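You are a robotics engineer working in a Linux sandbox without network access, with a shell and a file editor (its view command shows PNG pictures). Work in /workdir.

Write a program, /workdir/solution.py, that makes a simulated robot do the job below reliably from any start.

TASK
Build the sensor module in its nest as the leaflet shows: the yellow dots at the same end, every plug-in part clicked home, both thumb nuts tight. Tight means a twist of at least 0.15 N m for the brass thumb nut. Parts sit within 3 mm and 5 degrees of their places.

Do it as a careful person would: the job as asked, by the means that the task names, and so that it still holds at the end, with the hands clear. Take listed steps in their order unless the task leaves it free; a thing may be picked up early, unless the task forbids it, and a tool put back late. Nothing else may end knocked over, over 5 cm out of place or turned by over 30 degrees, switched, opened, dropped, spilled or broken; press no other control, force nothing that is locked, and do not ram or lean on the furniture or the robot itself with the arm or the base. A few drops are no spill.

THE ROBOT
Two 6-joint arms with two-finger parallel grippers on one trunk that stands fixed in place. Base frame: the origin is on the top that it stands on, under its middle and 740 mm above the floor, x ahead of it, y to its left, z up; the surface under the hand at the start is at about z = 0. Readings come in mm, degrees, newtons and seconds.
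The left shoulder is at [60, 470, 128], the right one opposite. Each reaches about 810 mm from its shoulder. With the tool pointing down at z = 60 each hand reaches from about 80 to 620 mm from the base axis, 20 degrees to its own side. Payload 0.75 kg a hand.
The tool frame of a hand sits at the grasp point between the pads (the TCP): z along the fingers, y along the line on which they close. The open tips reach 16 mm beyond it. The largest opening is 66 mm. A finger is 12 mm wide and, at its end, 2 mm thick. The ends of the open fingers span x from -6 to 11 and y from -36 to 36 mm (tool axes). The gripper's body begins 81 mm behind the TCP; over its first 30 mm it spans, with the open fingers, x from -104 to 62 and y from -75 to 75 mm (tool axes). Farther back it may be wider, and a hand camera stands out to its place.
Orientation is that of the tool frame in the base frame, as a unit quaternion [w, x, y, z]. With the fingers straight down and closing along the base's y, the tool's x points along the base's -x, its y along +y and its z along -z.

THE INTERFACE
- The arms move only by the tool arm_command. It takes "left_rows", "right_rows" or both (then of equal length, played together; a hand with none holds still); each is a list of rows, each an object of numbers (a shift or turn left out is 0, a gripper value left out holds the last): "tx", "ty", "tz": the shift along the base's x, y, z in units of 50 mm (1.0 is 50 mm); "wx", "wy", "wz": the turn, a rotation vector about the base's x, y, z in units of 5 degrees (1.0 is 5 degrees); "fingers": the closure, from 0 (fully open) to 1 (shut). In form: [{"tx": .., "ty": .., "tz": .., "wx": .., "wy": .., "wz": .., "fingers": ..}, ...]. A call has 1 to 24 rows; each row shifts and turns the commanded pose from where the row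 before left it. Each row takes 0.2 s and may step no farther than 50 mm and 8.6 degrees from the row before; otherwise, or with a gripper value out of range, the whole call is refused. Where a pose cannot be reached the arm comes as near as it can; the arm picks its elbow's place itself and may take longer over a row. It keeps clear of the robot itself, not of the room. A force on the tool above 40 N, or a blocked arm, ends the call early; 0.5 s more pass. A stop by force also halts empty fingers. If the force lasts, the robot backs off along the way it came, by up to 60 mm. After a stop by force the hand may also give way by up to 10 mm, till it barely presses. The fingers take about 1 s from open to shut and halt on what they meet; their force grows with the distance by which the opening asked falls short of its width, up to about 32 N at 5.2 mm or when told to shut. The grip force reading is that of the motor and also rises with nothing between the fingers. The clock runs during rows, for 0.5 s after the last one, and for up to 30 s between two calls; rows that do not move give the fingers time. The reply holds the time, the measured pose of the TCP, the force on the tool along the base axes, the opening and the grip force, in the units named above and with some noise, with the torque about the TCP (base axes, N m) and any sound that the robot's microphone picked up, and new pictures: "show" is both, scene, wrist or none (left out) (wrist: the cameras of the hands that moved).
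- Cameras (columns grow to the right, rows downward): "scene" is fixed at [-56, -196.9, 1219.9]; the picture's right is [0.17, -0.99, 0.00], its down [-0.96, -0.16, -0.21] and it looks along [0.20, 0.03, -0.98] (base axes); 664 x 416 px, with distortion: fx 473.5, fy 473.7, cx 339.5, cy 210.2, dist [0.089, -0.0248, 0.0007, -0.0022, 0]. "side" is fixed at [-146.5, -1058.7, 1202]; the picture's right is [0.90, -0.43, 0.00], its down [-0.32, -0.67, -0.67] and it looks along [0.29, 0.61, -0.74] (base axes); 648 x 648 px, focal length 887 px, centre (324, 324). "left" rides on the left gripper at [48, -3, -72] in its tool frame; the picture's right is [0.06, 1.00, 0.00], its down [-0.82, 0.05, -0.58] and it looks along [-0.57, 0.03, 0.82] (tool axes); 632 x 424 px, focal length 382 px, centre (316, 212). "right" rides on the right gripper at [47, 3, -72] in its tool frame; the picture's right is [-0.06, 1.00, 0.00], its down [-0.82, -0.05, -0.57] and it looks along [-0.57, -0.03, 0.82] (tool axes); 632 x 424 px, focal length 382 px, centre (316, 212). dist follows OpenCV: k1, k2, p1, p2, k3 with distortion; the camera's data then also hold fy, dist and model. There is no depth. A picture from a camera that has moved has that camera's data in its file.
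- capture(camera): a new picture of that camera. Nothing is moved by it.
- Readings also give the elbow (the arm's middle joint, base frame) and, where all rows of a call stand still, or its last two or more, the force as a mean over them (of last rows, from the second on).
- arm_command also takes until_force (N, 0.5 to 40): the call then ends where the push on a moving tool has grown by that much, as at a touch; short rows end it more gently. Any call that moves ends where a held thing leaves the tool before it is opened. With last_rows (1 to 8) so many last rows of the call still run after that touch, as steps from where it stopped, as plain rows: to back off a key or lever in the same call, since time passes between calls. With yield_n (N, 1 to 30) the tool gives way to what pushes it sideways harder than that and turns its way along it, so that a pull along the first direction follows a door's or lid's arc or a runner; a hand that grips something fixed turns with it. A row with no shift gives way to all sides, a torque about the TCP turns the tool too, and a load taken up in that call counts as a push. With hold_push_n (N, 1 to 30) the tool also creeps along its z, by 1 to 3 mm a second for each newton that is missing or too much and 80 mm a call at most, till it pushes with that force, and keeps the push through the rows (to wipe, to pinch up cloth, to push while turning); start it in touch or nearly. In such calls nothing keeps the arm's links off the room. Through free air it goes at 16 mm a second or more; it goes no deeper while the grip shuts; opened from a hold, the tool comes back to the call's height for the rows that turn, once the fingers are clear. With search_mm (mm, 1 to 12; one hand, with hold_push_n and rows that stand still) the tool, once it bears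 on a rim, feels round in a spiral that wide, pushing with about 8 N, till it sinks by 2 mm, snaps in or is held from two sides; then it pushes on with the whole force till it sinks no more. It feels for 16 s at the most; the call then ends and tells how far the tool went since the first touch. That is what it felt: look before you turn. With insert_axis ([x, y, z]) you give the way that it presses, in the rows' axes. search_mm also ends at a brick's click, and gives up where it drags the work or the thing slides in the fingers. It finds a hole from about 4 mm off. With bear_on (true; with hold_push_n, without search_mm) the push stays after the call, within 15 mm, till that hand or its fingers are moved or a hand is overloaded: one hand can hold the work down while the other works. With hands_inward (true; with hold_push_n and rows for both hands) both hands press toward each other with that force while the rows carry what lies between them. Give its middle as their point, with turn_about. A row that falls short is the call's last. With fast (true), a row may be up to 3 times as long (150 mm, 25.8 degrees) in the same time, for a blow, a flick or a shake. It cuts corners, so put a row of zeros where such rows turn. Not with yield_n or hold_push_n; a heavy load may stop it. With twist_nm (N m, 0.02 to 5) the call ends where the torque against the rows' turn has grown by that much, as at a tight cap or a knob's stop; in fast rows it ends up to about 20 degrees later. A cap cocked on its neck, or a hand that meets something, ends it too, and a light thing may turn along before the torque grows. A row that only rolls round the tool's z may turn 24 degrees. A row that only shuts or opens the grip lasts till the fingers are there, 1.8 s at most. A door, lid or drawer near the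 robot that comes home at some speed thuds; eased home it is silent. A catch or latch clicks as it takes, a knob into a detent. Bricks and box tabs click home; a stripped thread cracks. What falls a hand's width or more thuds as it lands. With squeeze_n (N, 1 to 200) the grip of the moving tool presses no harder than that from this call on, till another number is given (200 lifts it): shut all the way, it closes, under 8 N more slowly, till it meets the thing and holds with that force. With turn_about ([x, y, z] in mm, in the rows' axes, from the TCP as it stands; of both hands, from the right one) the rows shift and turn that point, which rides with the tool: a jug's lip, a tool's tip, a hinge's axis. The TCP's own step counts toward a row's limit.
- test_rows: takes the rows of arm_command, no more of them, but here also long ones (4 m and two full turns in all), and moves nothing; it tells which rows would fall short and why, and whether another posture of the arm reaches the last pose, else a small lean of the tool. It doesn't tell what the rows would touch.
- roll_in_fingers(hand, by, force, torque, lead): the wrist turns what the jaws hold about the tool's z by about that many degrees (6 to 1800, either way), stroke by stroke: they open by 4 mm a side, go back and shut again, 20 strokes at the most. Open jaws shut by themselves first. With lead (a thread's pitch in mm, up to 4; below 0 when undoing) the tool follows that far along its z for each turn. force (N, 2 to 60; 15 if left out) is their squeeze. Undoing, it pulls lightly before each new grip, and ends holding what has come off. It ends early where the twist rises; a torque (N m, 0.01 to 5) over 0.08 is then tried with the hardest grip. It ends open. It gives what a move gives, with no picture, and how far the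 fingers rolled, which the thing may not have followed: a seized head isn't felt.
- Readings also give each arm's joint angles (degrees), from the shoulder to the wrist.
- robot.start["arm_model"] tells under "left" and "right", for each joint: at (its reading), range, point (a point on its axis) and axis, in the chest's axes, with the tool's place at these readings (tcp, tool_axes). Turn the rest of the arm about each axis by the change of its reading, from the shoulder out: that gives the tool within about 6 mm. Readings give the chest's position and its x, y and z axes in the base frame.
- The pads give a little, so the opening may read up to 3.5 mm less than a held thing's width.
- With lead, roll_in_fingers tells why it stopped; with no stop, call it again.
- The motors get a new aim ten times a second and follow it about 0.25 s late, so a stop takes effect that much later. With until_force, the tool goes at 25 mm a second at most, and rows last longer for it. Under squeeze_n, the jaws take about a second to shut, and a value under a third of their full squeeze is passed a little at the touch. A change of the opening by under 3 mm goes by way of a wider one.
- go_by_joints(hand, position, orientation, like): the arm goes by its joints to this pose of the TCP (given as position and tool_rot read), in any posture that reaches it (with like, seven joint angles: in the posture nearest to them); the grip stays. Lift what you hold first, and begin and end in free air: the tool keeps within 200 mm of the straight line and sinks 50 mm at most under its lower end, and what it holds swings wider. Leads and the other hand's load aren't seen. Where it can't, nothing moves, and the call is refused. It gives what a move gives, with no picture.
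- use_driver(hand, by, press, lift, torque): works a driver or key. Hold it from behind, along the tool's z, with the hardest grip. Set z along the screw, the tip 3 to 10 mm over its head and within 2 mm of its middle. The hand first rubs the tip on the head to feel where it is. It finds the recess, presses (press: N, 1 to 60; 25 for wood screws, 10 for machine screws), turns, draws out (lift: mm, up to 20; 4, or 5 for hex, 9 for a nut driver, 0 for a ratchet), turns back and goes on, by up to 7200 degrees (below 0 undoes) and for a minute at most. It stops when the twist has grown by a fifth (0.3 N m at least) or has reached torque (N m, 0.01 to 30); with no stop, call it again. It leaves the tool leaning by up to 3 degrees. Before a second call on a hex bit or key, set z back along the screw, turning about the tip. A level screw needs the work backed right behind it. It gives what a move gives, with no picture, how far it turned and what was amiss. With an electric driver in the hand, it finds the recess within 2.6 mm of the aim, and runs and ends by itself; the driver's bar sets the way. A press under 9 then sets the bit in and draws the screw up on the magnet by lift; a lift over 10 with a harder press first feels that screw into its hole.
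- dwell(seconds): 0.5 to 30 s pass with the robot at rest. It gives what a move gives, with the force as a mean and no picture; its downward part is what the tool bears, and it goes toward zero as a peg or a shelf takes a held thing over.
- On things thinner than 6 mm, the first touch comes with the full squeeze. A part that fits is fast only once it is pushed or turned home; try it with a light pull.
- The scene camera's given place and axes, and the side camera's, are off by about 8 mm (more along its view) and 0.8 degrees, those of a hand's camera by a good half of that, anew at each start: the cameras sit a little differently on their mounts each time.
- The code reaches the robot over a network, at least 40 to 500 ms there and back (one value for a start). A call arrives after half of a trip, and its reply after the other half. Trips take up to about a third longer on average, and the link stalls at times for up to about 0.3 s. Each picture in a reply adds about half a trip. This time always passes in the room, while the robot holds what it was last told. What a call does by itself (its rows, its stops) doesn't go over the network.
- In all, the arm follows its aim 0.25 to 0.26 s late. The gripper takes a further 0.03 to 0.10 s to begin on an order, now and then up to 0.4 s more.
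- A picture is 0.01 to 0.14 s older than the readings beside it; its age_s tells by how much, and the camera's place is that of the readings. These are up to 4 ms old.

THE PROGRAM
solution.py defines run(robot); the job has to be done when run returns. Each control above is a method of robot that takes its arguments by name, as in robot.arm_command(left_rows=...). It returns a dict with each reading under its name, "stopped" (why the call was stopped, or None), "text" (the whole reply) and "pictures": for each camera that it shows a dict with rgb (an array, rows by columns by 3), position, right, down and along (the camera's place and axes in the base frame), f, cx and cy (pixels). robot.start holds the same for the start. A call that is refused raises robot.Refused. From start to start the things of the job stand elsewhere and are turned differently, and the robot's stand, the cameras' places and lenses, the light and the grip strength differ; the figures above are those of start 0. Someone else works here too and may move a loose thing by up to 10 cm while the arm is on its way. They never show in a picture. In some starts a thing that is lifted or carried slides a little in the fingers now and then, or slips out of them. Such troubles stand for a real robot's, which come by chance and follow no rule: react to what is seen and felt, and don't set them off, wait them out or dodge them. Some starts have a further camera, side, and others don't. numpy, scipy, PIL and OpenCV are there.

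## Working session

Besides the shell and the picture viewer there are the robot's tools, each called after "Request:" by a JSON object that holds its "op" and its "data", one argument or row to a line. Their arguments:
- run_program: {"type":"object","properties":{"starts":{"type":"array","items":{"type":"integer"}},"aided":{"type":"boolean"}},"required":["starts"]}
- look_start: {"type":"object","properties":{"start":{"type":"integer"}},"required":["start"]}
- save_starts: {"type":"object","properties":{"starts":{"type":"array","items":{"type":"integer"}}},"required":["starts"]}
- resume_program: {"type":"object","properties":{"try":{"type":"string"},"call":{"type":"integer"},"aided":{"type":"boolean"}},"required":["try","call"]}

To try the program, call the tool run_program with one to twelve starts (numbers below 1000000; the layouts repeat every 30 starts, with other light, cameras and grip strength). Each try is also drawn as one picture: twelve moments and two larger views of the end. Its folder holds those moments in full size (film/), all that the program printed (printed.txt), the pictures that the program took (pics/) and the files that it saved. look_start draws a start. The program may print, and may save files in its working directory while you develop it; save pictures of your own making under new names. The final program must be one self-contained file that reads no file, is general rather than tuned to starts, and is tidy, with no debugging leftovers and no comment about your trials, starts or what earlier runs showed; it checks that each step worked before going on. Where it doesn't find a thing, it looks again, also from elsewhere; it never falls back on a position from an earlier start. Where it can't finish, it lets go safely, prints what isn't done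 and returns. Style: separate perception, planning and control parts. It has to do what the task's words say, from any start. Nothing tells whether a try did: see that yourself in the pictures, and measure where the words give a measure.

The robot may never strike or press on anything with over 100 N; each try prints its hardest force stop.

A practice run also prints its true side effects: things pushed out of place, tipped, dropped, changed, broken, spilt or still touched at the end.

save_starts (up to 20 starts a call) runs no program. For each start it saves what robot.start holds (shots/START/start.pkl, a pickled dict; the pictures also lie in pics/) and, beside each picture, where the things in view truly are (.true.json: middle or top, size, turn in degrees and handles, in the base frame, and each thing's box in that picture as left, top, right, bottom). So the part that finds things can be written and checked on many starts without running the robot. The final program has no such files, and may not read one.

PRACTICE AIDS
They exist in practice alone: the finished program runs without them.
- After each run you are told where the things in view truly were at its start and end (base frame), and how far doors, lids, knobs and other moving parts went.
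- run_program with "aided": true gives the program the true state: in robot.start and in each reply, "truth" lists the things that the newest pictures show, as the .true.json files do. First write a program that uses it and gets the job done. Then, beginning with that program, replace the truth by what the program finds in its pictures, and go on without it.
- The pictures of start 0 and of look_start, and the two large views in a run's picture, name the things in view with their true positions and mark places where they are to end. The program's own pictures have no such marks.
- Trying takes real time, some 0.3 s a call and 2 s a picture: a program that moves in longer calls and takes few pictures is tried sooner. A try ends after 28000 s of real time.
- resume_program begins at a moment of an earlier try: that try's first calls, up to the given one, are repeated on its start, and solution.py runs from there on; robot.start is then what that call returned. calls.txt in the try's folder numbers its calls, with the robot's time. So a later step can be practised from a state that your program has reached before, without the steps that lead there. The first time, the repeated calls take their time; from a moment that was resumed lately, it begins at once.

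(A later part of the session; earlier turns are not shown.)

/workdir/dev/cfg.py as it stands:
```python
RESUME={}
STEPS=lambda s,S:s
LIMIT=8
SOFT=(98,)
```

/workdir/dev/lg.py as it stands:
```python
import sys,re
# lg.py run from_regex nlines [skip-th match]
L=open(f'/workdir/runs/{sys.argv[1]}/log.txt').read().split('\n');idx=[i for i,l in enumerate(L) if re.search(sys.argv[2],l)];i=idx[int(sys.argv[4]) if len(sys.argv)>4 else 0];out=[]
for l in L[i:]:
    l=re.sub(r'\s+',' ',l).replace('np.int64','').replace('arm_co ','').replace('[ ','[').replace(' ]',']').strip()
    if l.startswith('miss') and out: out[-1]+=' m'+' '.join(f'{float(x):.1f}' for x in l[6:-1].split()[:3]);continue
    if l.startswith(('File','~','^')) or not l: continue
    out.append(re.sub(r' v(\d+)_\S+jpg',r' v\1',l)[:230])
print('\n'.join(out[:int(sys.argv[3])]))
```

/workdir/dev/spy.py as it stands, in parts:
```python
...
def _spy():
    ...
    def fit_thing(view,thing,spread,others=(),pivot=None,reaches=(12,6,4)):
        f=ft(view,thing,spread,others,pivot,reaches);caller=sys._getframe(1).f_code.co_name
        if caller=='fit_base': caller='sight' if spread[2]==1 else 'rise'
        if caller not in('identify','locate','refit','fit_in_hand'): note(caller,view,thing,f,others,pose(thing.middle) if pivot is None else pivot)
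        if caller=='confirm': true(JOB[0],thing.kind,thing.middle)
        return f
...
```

```bash
cd /workdir && grep -h "^DONE" runs/036*/log.txt | tr '\n' ' '; ls -l --time-style=+%H:%M runs/036*/film.png | awk '{print $6}' | tr '\n' ' '; sed -i "s/('identify','locate','refit','fit_in_hand')/('judged','locate','refit','fit_in_hand')/" dev/spy.py; df -h /workdir | tail -1; du -sh runs; python3 dev/lg.py 036_start61 '===== yellow' 22 | grep -v judged | cut -c1-150; python3 dev/lg.py 036_start70 '===== cover' 40 | grep -v judged | cut -c1-170
```

```text
DONE real2784 DONE real2648 DONE real2566 DONE real2337 DONE real2593 DONE real2769 DONE real2324 DONE real2634 DONE real2422 DONE real2399 DONE real2407 DONE real2552 00:00 00:00 00:00 00:00 00:00 00:00 00:00 00:00 00:00 00:00 00:00 00:00 /dev/vda        252G   14G   68G  18% /
13G	runs
===== yellow card t457 cpu56 real860 rss306
#187 t461.1 l r12 [184.2 157.6 173.9] w 66.1 F [5. -14. 2.]
fit inspect tray sup0.64 n366 [-0.9 1. -0. -0. 0. 0.1] v208
inspected yellow card ('[184.2 205. 8.1] tilt0.1 yaw90.1', 0.26) was [184. 206. 24.] v218
TRUE [189.0, 205.0, 25.0] tilt 0 yaw -90.0 [9.0, 40.0]
plan right 0 30 final cost3.8+1.8 open42,42 tilt30,30 cpu2.9
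#188 t468.2 l r12 [284.9 575. 296.7] w 66.1 F [2. 0. -8.]
#189 t474.0 r r24 [181. 167.8 134.1] w 42.0 F [-4. -23. -3.]
#190 t475.7 r r4 [184.5 202.1 66.6] w 42.0 F [6. 31. 0.]
fit refit yellow card sup0.57 n89 [1.3 -0.2 0.5 -0.2 0. 0.1] v219
#191 t477.1 r r2 [186.2 200.9 56.4] w 42.0 F [-4. -17. 1.] m0.7 0.0 -5.8
#192 t478.5 r r2 [185.2 201.9 66.1] w 42.0 F [6. 19. -3.] m-0.3 1.0 3.9
#193 t479.7 r r2 [185.7 201.6 42.9] w 42.0 F [1. 4. 5.] m0.1 0.7 0.4
===== cover t770 cpu82 real1522 rss305
#343 t772.7 r r9 [424.2 -351.9 258.] w 65.8 F [-15. -4. -9.]
inspected cover ('[398.9 -421.8 0.1] tilt0.3 yaw102.5', 0.0) was [399. -423. 28.] v284
TRUE [399.0, -423.0, 28.0] tilt 0 yaw 103.0 [0.0, 55.0]
plan right 0 0 final cost0.0+0.1 open66,66 tilt0,0 cpu0.1
#344 t776.0 r r10 [268.2 -106.6 160.6] w 65.8 F [0. 0. 4.]
fit sight housing sup0.54 n367 [0.7 0.4 0.4 0. 0. 0.] v285
#345 t782.1 r r24 [397.6 -418. 119.] w 65.8 F [10. 2. 2.]
#346 t783.3 r r2 [397.1 -417.8 86.4] w 65.8 F [2. 1. 6.]
fit refit cover sup0.58 n329 [0.5 -0.4 -0.8 0. -0.1 0.] v286
#347 t784.9 r r2 [397.2 -417.7 79.] w 65.8 F [2. 0. 5.] m0.4 -0.1 1.1
#348 t786.1 r r2 [396.7 -418.3 54.1] w 65.8 F [3. 1. 6.] m-0.1 -0.5 0.2
#349 t787.8 r r1 [396.4 -418.3 53.2] w 57.3 F [3. -0. 12.]
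#350 t790.8 r r5 [396.2 -417.7 82.6] w 0.0 F [4. 0. 3.] stopped in row 5 (right hand): the held thing left the tool; the commanded pose is now the measured one stopped in
SETBACK the right arm stopped: stopped in row 5 (right hand): the held thing left the tool; the commanded pose is now the measured one
#351 t792.2 r r1 [396.2 -417.7 82.4] w 8.1 F [4. 1. 3.]
#352 t793.8 r r4 [394.6 -417.3 133.7] w 8.1 F [-0. 0. -9.]
#353 t794.8 go_by_ r r0 [395. -417.5 134.4] w 8.1 F [3. -0. 1.]
#354 t796.8 r r6 [368.8 -493. 261.6] w 65.8 F [1. 1. -8.]
inspected cover ('[391.1 -422.9 -0.9] tilt1.3 yaw101.5', 0.0) was [398. -422. 28.] v287
TRUE [390.0, -424.0, 28.0] tilt 0 yaw 102.0 [0.0, 55.0]
plan right 0 -10 final cost0.1+0.3 open66,66 tilt9,10 cpu0.0
#355 t802.5 r r22 [266.8 -103.8 161.8] w 65.8 F [2. 3. 7.]
fit sight housing sup0.50 n313 [0.4 0.5 0.4 0.1 0. 0.] v288
#356 t806.1 r r12 [392.4 -424.2 86.6] w 65.8 F [2. 1. 6.]
fit refit cover sup0.50 n349 [-0.8 -0.8 -0.2 0.4 -1. -0.1] v289
#357 t807.7 r r2 [391.6 -425.3 79.8] w 65.8 F [2. 1. 6.] m1.1 -0.3 1.9
#358 t808.9 r r2 [390.9 -423.8 77.9] w 65.8 F [2. 1. 7.] m0.4 1.1 -0.0
#359 t810.1 r r2 [389.3 -425.8 53.1] w 65.8 F [2. 1. 7.] m-0.8 -0.6 0.4
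#360 t811.3 r r2 [388.8 -425.5 51.5] w 65.8 F [-13. -3. -1.] m-1.3 -0.2 -1.2
#361 t813.0 r r1 [389.5 -425.7 51.5] w 57.3 F [-5. -2. 1.]
#362 t815.0 r r5 [388.5 -426. 80.3] w 57.3 F [-1. 1. -10.]
fit hand cover sup0.44 n486 [-1.4 0. 0.3 -0.8 -0.1 -0.] v290
#363 t819.5 r r16 [268.2 -102.2 110.7] w 57.3 F [-1. -3. 2.]
fit hand cover sup0.40 n490 [-0.2 -0.1 0. -0.1 0.1 0.3] v291
#364 t821.4 r r2 [267.5 -101.8 103.] w 57.3 F [2. 3. 5.] m-1.5 -0.9 -0.8
#365 t822.6 r r2 [268.4 -101.6 102.3] w 57.3 F [-10. -15. -4.] m-0.6 -0.8 -1.5
#366 t823.9 r r2 [270.1 -100.4 102.7] w 57.3 F [5. 9. -5.] m1.1 0.5 -1.1
#367 t825.2 r r2 [267.6 -101.2 103.9] w 57.3 F [3. 5. -6.] m-1.4 -0.3 0.0
#368 t826.4 r r2 [269.2 -100.8 104.7] w 57.3 F [8. 17. -1.] m0.2 0.1 0.9
```

```bash
cd /workdir && cat src/a_geometry.py | head -24; cat src/c2_hand.py src/c4_calibration.py src/d1_kinematics.py
```

```text
import contextlib
import functools
import itertools
from dataclasses import dataclass, field, replace

import cv2
import numpy as np
from scipy import ndimage
from scipy.optimize import least_squares
from scipy.spatial.transform import Rotation


class Setback(Exception):
    """A step didn't work; it may be tried again."""


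# =============================================================================
# Geometry: poses are 4 x 4 matrices, lengths are in mm, angles in degrees
# =============================================================================

X, Y, Z = np.eye(3)


def turn(vector):
# =============================================================================
# Perception: the fingers in the hand camera's picture
# =============================================================================

OPEN, TIP = 66.0, 16.0
TIP_SPAN = (-1.05, 8.75)
PAD = np.array([sum(TIP_SPAN) / 2, 0, TIP - 4.9])


def finger_corners(width, side, back):
    """The corners of a finger's cross section, `back` mm behind its tip, in the tool frame."""
    far, near = TIP_SPAN[0] - 0.366 * back, TIP_SPAN[1] + 0.2 * back
    inner, outer = width / 2 - 0.12 + 0.102 * back, width / 2 + 2.02 + 0.437 * back
    return np.array([[x, side * y, TIP - back] for x in (far, near) for y in (inner, outer)])


def finger_outline(view, frame, width):
    points, tangents = [], []
    for side in (1, -1):
        tip, base = finger_corners(width, side, 0), finger_corners(width, side, 50)
        for begin, end, shares in ((base[0], tip[0], np.linspace(0, 0.97, 36)),
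                                   (tip[0], tip[2], np.linspace(0.15, 0.85, 10)),
                                   (tip[3], base[3], np.linspace(0.03, 0.7, 30))):
            points.append(begin + shares[:, None] * (end - begin))
            tangents.append(np.tile(side * unit(end - begin), (len(shares), 1)))
    points, tangents = np.concatenate(points), np.concatenate(tangents)
    pixels = view.project(apply(frame, points))
    normals = image_normals(view, apply(frame, points), tangents @ frame[:3, :3].T)
    keep = view.sees(pixels, 6)
    steps = np.tile(contrast(np.array(BENCH, float), np.array(FINGER, float)) * [1, 0.3, 0.3, 0.3], (keep.sum(), 1))
    return Outline(points[keep], pixels[keep], normals[keep], steps, np.zeros(keep.sum(), bool), None)


def fit_mount(shot, place):
    """The camera's true pose in the tool frame, from the fingers' outline and a guess at its place there."""
    view = shot.view_from(pose(place, shot.arm.given_mount[:3, :3]))
    fit = align(view, lambda at, _: finger_outline(view, at, shot.width), np.eye(4), (4, 3, 4, 0.3, 0.3, 0.3),
                pose(view.eye), (40, 20, 8, 4))
    fit.frame = inverse(fit.frame) @ view.frame
    return fit


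def hide_fingers(view, tool, width, margin=3):
    mask = np.zeros(view.hidden.shape, np.uint8)
    for side in (1, -1):
        near, far = finger_corners(width, side, 0), finger_corners(width, side, 66)
        knuckle = [[x, side * (width / 2 + y), z] for x in (20, 33.5) for y in (5, 34) for z in (-36, -52)]
        for corners in (np.vstack([near, far]), np.vstack([knuckle, far])):
            pixels = view.project(apply(tool, corners)).clip(-5000, 5000)
            cv2.fillConvexPoly(mask, cv2.convexHull(np.round(pixels).astype(np.int32)), 1)
    view.hidden = cv2.dilate(mask, np.ones((2 * margin + 1, 2 * margin + 1), np.uint8)) > 0


def camera_frame(picture):
    axes = np.array([picture["right"], picture["down"], picture["along"]]).T
    return pose(picture["position"], Rotation.from_matrix(axes).as_matrix())


class Shot:
    """A hand camera's picture with the readings that go with it."""

    def __init__(self, arm, picture, reading, width):
        self.arm, self.picture, self.reading, self.width = arm, picture, reading, width

    @property
    def tool(self):
        return self.arm.kinematics.forward(self.reading + self.arm.offsets)

    def view_from(self, frame):
        picture, gain = self.picture, self.arm.gain
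        clipped = ((picture["rgb"].astype(np.float32) - 236) / 14).clip(0, 1)
        glare = clipped * clipped[..., :1] * (235 - 255 * gain).clip(0)
        return View(picture["rgb"] * gain + glare, frame, picture["f"], (picture["cx"], picture["cy"]))

    def view(self):
        """The picture as seen from where the camera is now believed to have been."""
        view = self.view_from(self.tool @ self.arm.mount)
        hide_fingers(view, self.tool, self.width)
        return view

    def grip_view(self):
        """The view for a small part between the fingers, which they can't hide."""
        view = self.view()
        view.hidden, view.backdrop = view.backdrop, view.hidden
        return view


def calibrate_camera(arm, shots):
    """Sets an arm's white balance from the bench, the bluest large surface, and its camera's mount from the fingers."""
    pixels = np.concatenate([shot.picture["rgb"][::6, ::6].reshape(-1, 3) for shot in shots]) + 1.0
    lit = pixels[pixels.sum(1) > np.percentile(pixels.sum(1), 45)]
    blueness = lit[:, 2] / lit[:, 0]
    bench = lit[np.abs(blueness / np.percentile(blueness, 75) - 1) < 0.12]
    arm.gain = (BENCH / (np.median(bench, axis=0) - 2)).astype(np.float32)
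    guesses = arm.given_mount[:3, 3] + list(itertools.product((0, -9, 9), repeat=3))
    rough = max((fit_mount(shot, place) for shot in shots[2:4] for place in guesses), key=lambda fit: fit.support)
    fits = sorted((fit_mount(shot, rough.frame[:3, 3]) for shot in shots), key=lambda fit: -fit.support)
    steps = [difference(fit.frame, arm.given_mount) for fit in fits[:5] if fit.support > 0.75 * fits[0].support]
    arm.mount = stepped(arm.given_mount, np.median(steps, axis=0))
# =============================================================================
# Perception: the joints' true zeros, from views of the nest
# =============================================================================

def levelled(frame):
    return flat_pose(*frame[:2, 3], 0, heading(frame[:3, 0]))


class Calibration:
    """Finds the joint offsets of both arms, and the nest's place, that make all views of it agree."""

    OFFSET_SPREAD = np.array([1.2, 0.4, 0.4, 2.5, 2.5, 2.5])
    VIEW_SPREAD = np.array([0.5, 0.5, 0.6, 0.35, 0.35, 0.12])

    def __init__(self, arms):
        self.arms, self.sightings, self.nest = arms, [], None

    def add(self, shot, fit):
        """Takes in a fit of the nest made with the present offsets."""
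        middle = fit.frame @ pose(SHAPES["nest"].middle)
        doubt = np.linalg.inv(fit.information + 1e-4 * np.eye(6)) + np.diag(self.VIEW_SPREAD ** 2)
        self.sightings.append((shot, inverse(shot.tool) @ middle, np.linalg.cholesky(np.linalg.inv(doubt)).T))
        if self.nest is None:
            self.nest = levelled(fit.frame)

    def misses(self, unknowns):
        offsets = dict(zip(self.arms, unknowns[:12].reshape(2, 6)))
        middle = flat_pose(*unknowns[12:14], 0, unknowns[14]) @ pose(SHAPES["nest"].middle)
        rows = [weights @ difference(shot.arm.kinematics.forward(shot.reading + offsets[shot.arm]) @ seen, middle)
                for shot, seen, weights in self.sightings]
        return np.concatenate(rows + [offset / self.OFFSET_SPREAD for offset in offsets.values()])

    def solve(self):
        start = np.r_[self.arms[0].offsets, self.arms[1].offsets, self.nest[:2, 3], heading(self.nest[:3, 0])]
        start = least_squares(self.misses, start, max_nfev=6).x
        unknowns = least_squares(self.misses, start, loss="soft_l1", f_scale=2.0, max_nfev=8).x
        self.arms[0].offsets, self.arms[1].offsets = unknowns[:12].reshape(2, 6)
        self.nest = flat_pose(*unknowns[12:14], 0, unknowns[14])
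# =============================================================================
# Planning: the arm's kinematics
# =============================================================================

JOINTS = [0, 1, 3, 4, 5, 6]


class Kinematics:
    """One arm as its motors read it: waist, shoulder, elbow and a roll-pitch-roll wrist."""

    RESERVE = np.array([[2, -2], [2, -2], [22, -2], [2, -2], [8, -2], [2, -2]])

    def __init__(self, start, side):
        model = start["arm_model"][side]
        points = np.array(model["point"])[JOINTS]
        at = np.array(model["at"])[JOINTS]
        way = float(np.sign(model["axis"][0][2]))
        self.signs = np.array([way, 1, 1, way, 1, way])
        self.shoulder = points[1] + np.round(start["chest position"])
        upper = points[2] - points[1]
        self.upper = norm(upper)
        self.crank = float(np.degrees(np.arcsin(
            upper @ turn(Z * way * at[0])[:, 0] / self.upper))) - at[1]
        self.fore = norm(points[4] - points[2])
        self.hand = norm(np.array(model["tcp"]) - points[4])
        self.limits = np.array(model["range"])[JOINTS] + [1.0, -1.0]
        self.limits[2] = 11.0, 156.0
        self.limits[4, 0] = 6.0

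    def chain(self, joints):
        """The elbow's and the wrist's place, the joints' axes and the tool's pose."""
        q = np.asarray(joints) * self.signs
        waist = turn(Z * q[0])
        elbow = self.shoulder + self.upper * (waist @ turn(Y * (q[1] + self.crank))[:, 2])
        fore = waist @ turn(Y * (q[1] + q[2]))
        wrist = elbow + self.fore * fore[:, 2]
        rolled = fore @ turn(Z * q[3])
        rotation = rolled @ turn(Y * q[4]) @ turn(Z * q[5])
        axes = np.array([Z, waist[:, 1], waist[:, 1], fore[:, 2], rolled[:, 1], rotation[:, 2]])
        tool = pose(wrist + self.hand * rotation[:, 2], rotation)
        return elbow, wrist, axes * self.signs[:, None], tool

    def forward(self, joints):
        return self.chain(joints)[3]

    def jacobian(self, joints):
        """The tool's shift (mm) and turn (degrees) for a degree at each joint."""
        elbow, wrist, axes, tool = self.chain(joints)
        levers = tool[:3, 3] - np.array([self.shoulder, self.shoulder, elbow, wrist, wrist, wrist])
        return np.vstack([np.radians(np.cross(axes, levers)).T, axes.T])

    def solve(self, tool, reserve=1.0):
        """The elbow-up joint angles for a pose, or None; plans keep a reserve to the joints' limits."""
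        wrist = tool[:3, 3] - self.hand * tool[:3, 2] - self.shoulder
        cosine = (wrist @ wrist - self.upper ** 2 - self.fore ** 2) / (2 * self.upper * self.fore)
        if abs(cosine) > 1:
            return None
        bend = np.arccos(cosine)
        lean = np.arctan2(np.hypot(wrist[0], wrist[1]), wrist[2]) - np.arctan2(
            self.fore * np.sin(bend), self.upper + self.fore * cosine)
        waist = heading(wrist)
        rest = (turn(Z * waist) @ turn(Y * np.degrees(lean + bend))).T @ tool[:3, :3]
        joints = self.signs * [
            waist, np.degrees(lean) - self.crank, np.degrees(bend) + self.crank,
            heading(rest[:, 2]), angle_between(rest[:, 2], Z), heading([-rest[2, 0], rest[2, 1]])]
        return joints if self.room(joints, reserve) >= 0 else None

    def room(self, joints, reserve=1.0):
        """How far the nearest joint is from its limit; with the shoulder leaning back, the elbow may fold less."""
        low, high = (self.limits + reserve * self.RESERVE).T
        high[2] -= min(max(-26 - joints[1], 0), 8)
        return float(min((joints - low).min(), (high - joints).min()))

    def weight(self, joints):
        """The torque (N m) that the links' weight puts on each joint."""
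        elbow, wrist, axes, tool = self.chain(joints)
        pivots = np.array([self.shoulder, self.shoulder, elbow, wrist, wrist, wrist])
        links = ((0.3 * self.shoulder + 0.7 * elbow, 7.7, 2), ((elbow + wrist) / 2, 7.2, 4),
                 (wrist + tool[:3, :3] @ [-5, 0, 75], 7.4, 6))
        torques = np.zeros(6)
        for centre, load, count in links:
            levers = (centre - pivots[:count]) / 1000
            torques[:count] += load * (axes[:count, 1] * levers[:, 0] - axes[:count, 0] * levers[:, 1])
        return torques
```

```bash
cd /workdir && cat mk.sh && diff -r src bak/src12 && echo same && wc -l src/* && cat dev/sum.py
```

```text
#!/bin/bash
cd /workdir; python3 - "$@" <<'P'
import sys,glob
parts=[open(f).read().rstrip('\n') for f in sorted(glob.glob('src/*.py'))+sys.argv[1:]]
open('solution.py','w').write('\n\n\n'.join(parts)+'\n')
compile(open('solution.py').read(),'s','exec')
P
same
   100 src/a_geometry.py
   122 src/b1_solid.py
   151 src/b2_models.py
   215 src/c1_fit.py
    99 src/c2_hand.py
   113 src/c3_layout.py
    38 src/c4_calibration.py
   178 src/c5_parts.py
    62 src/c5b_held.py
    75 src/c6_bench.py
    84 src/d1_kinematics.py
   155 src/d2_clearance.py
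   250 src/d3_grasps.py
   164 src/e1_arm.py
   196 src/f1_look.py
   135 src/f2_handle.py
   220 src/f3_fit.py
    95 src/g_job.py
  2452 total
import re,glob,sys
for f in sorted(glob.glob(f'/workdir/runs/{sys.argv[1]}_start*/log.txt')):
    s=open(f).read();L=s.split('\n');ev=[];kind=''
    for l in L:
        if l.startswith('====='): kind=l.split(' t')[0][6:]
        if l.startswith(('SETBACK','SKIP')): ev.append(kind+': '+re.sub(r'stopped: stopped in row \d+ \(\w+ hand\):','',l)[:60])
        if l.startswith('  CAUGHT') or l.startswith('  SITS False'): ev.append(kind+':'+l[1:14])
    t=[l for l in L if l.startswith('#')][-1].split()[:2]
    print(f.split('/')[3],*t,'DONE' if 'DONE' in s else L[-3][:80],'snaps',s.count('heard: snap'),'thud',s.count('thud'),'|',' ; '.join(ev))
```

```bash
cd /workdir && ./mk.sh && wc -l solution.py && grep -c "truth" solution.py; cp solution.py bak/solution_src12_plain.py
```

```text
2486 solution.py
0
```

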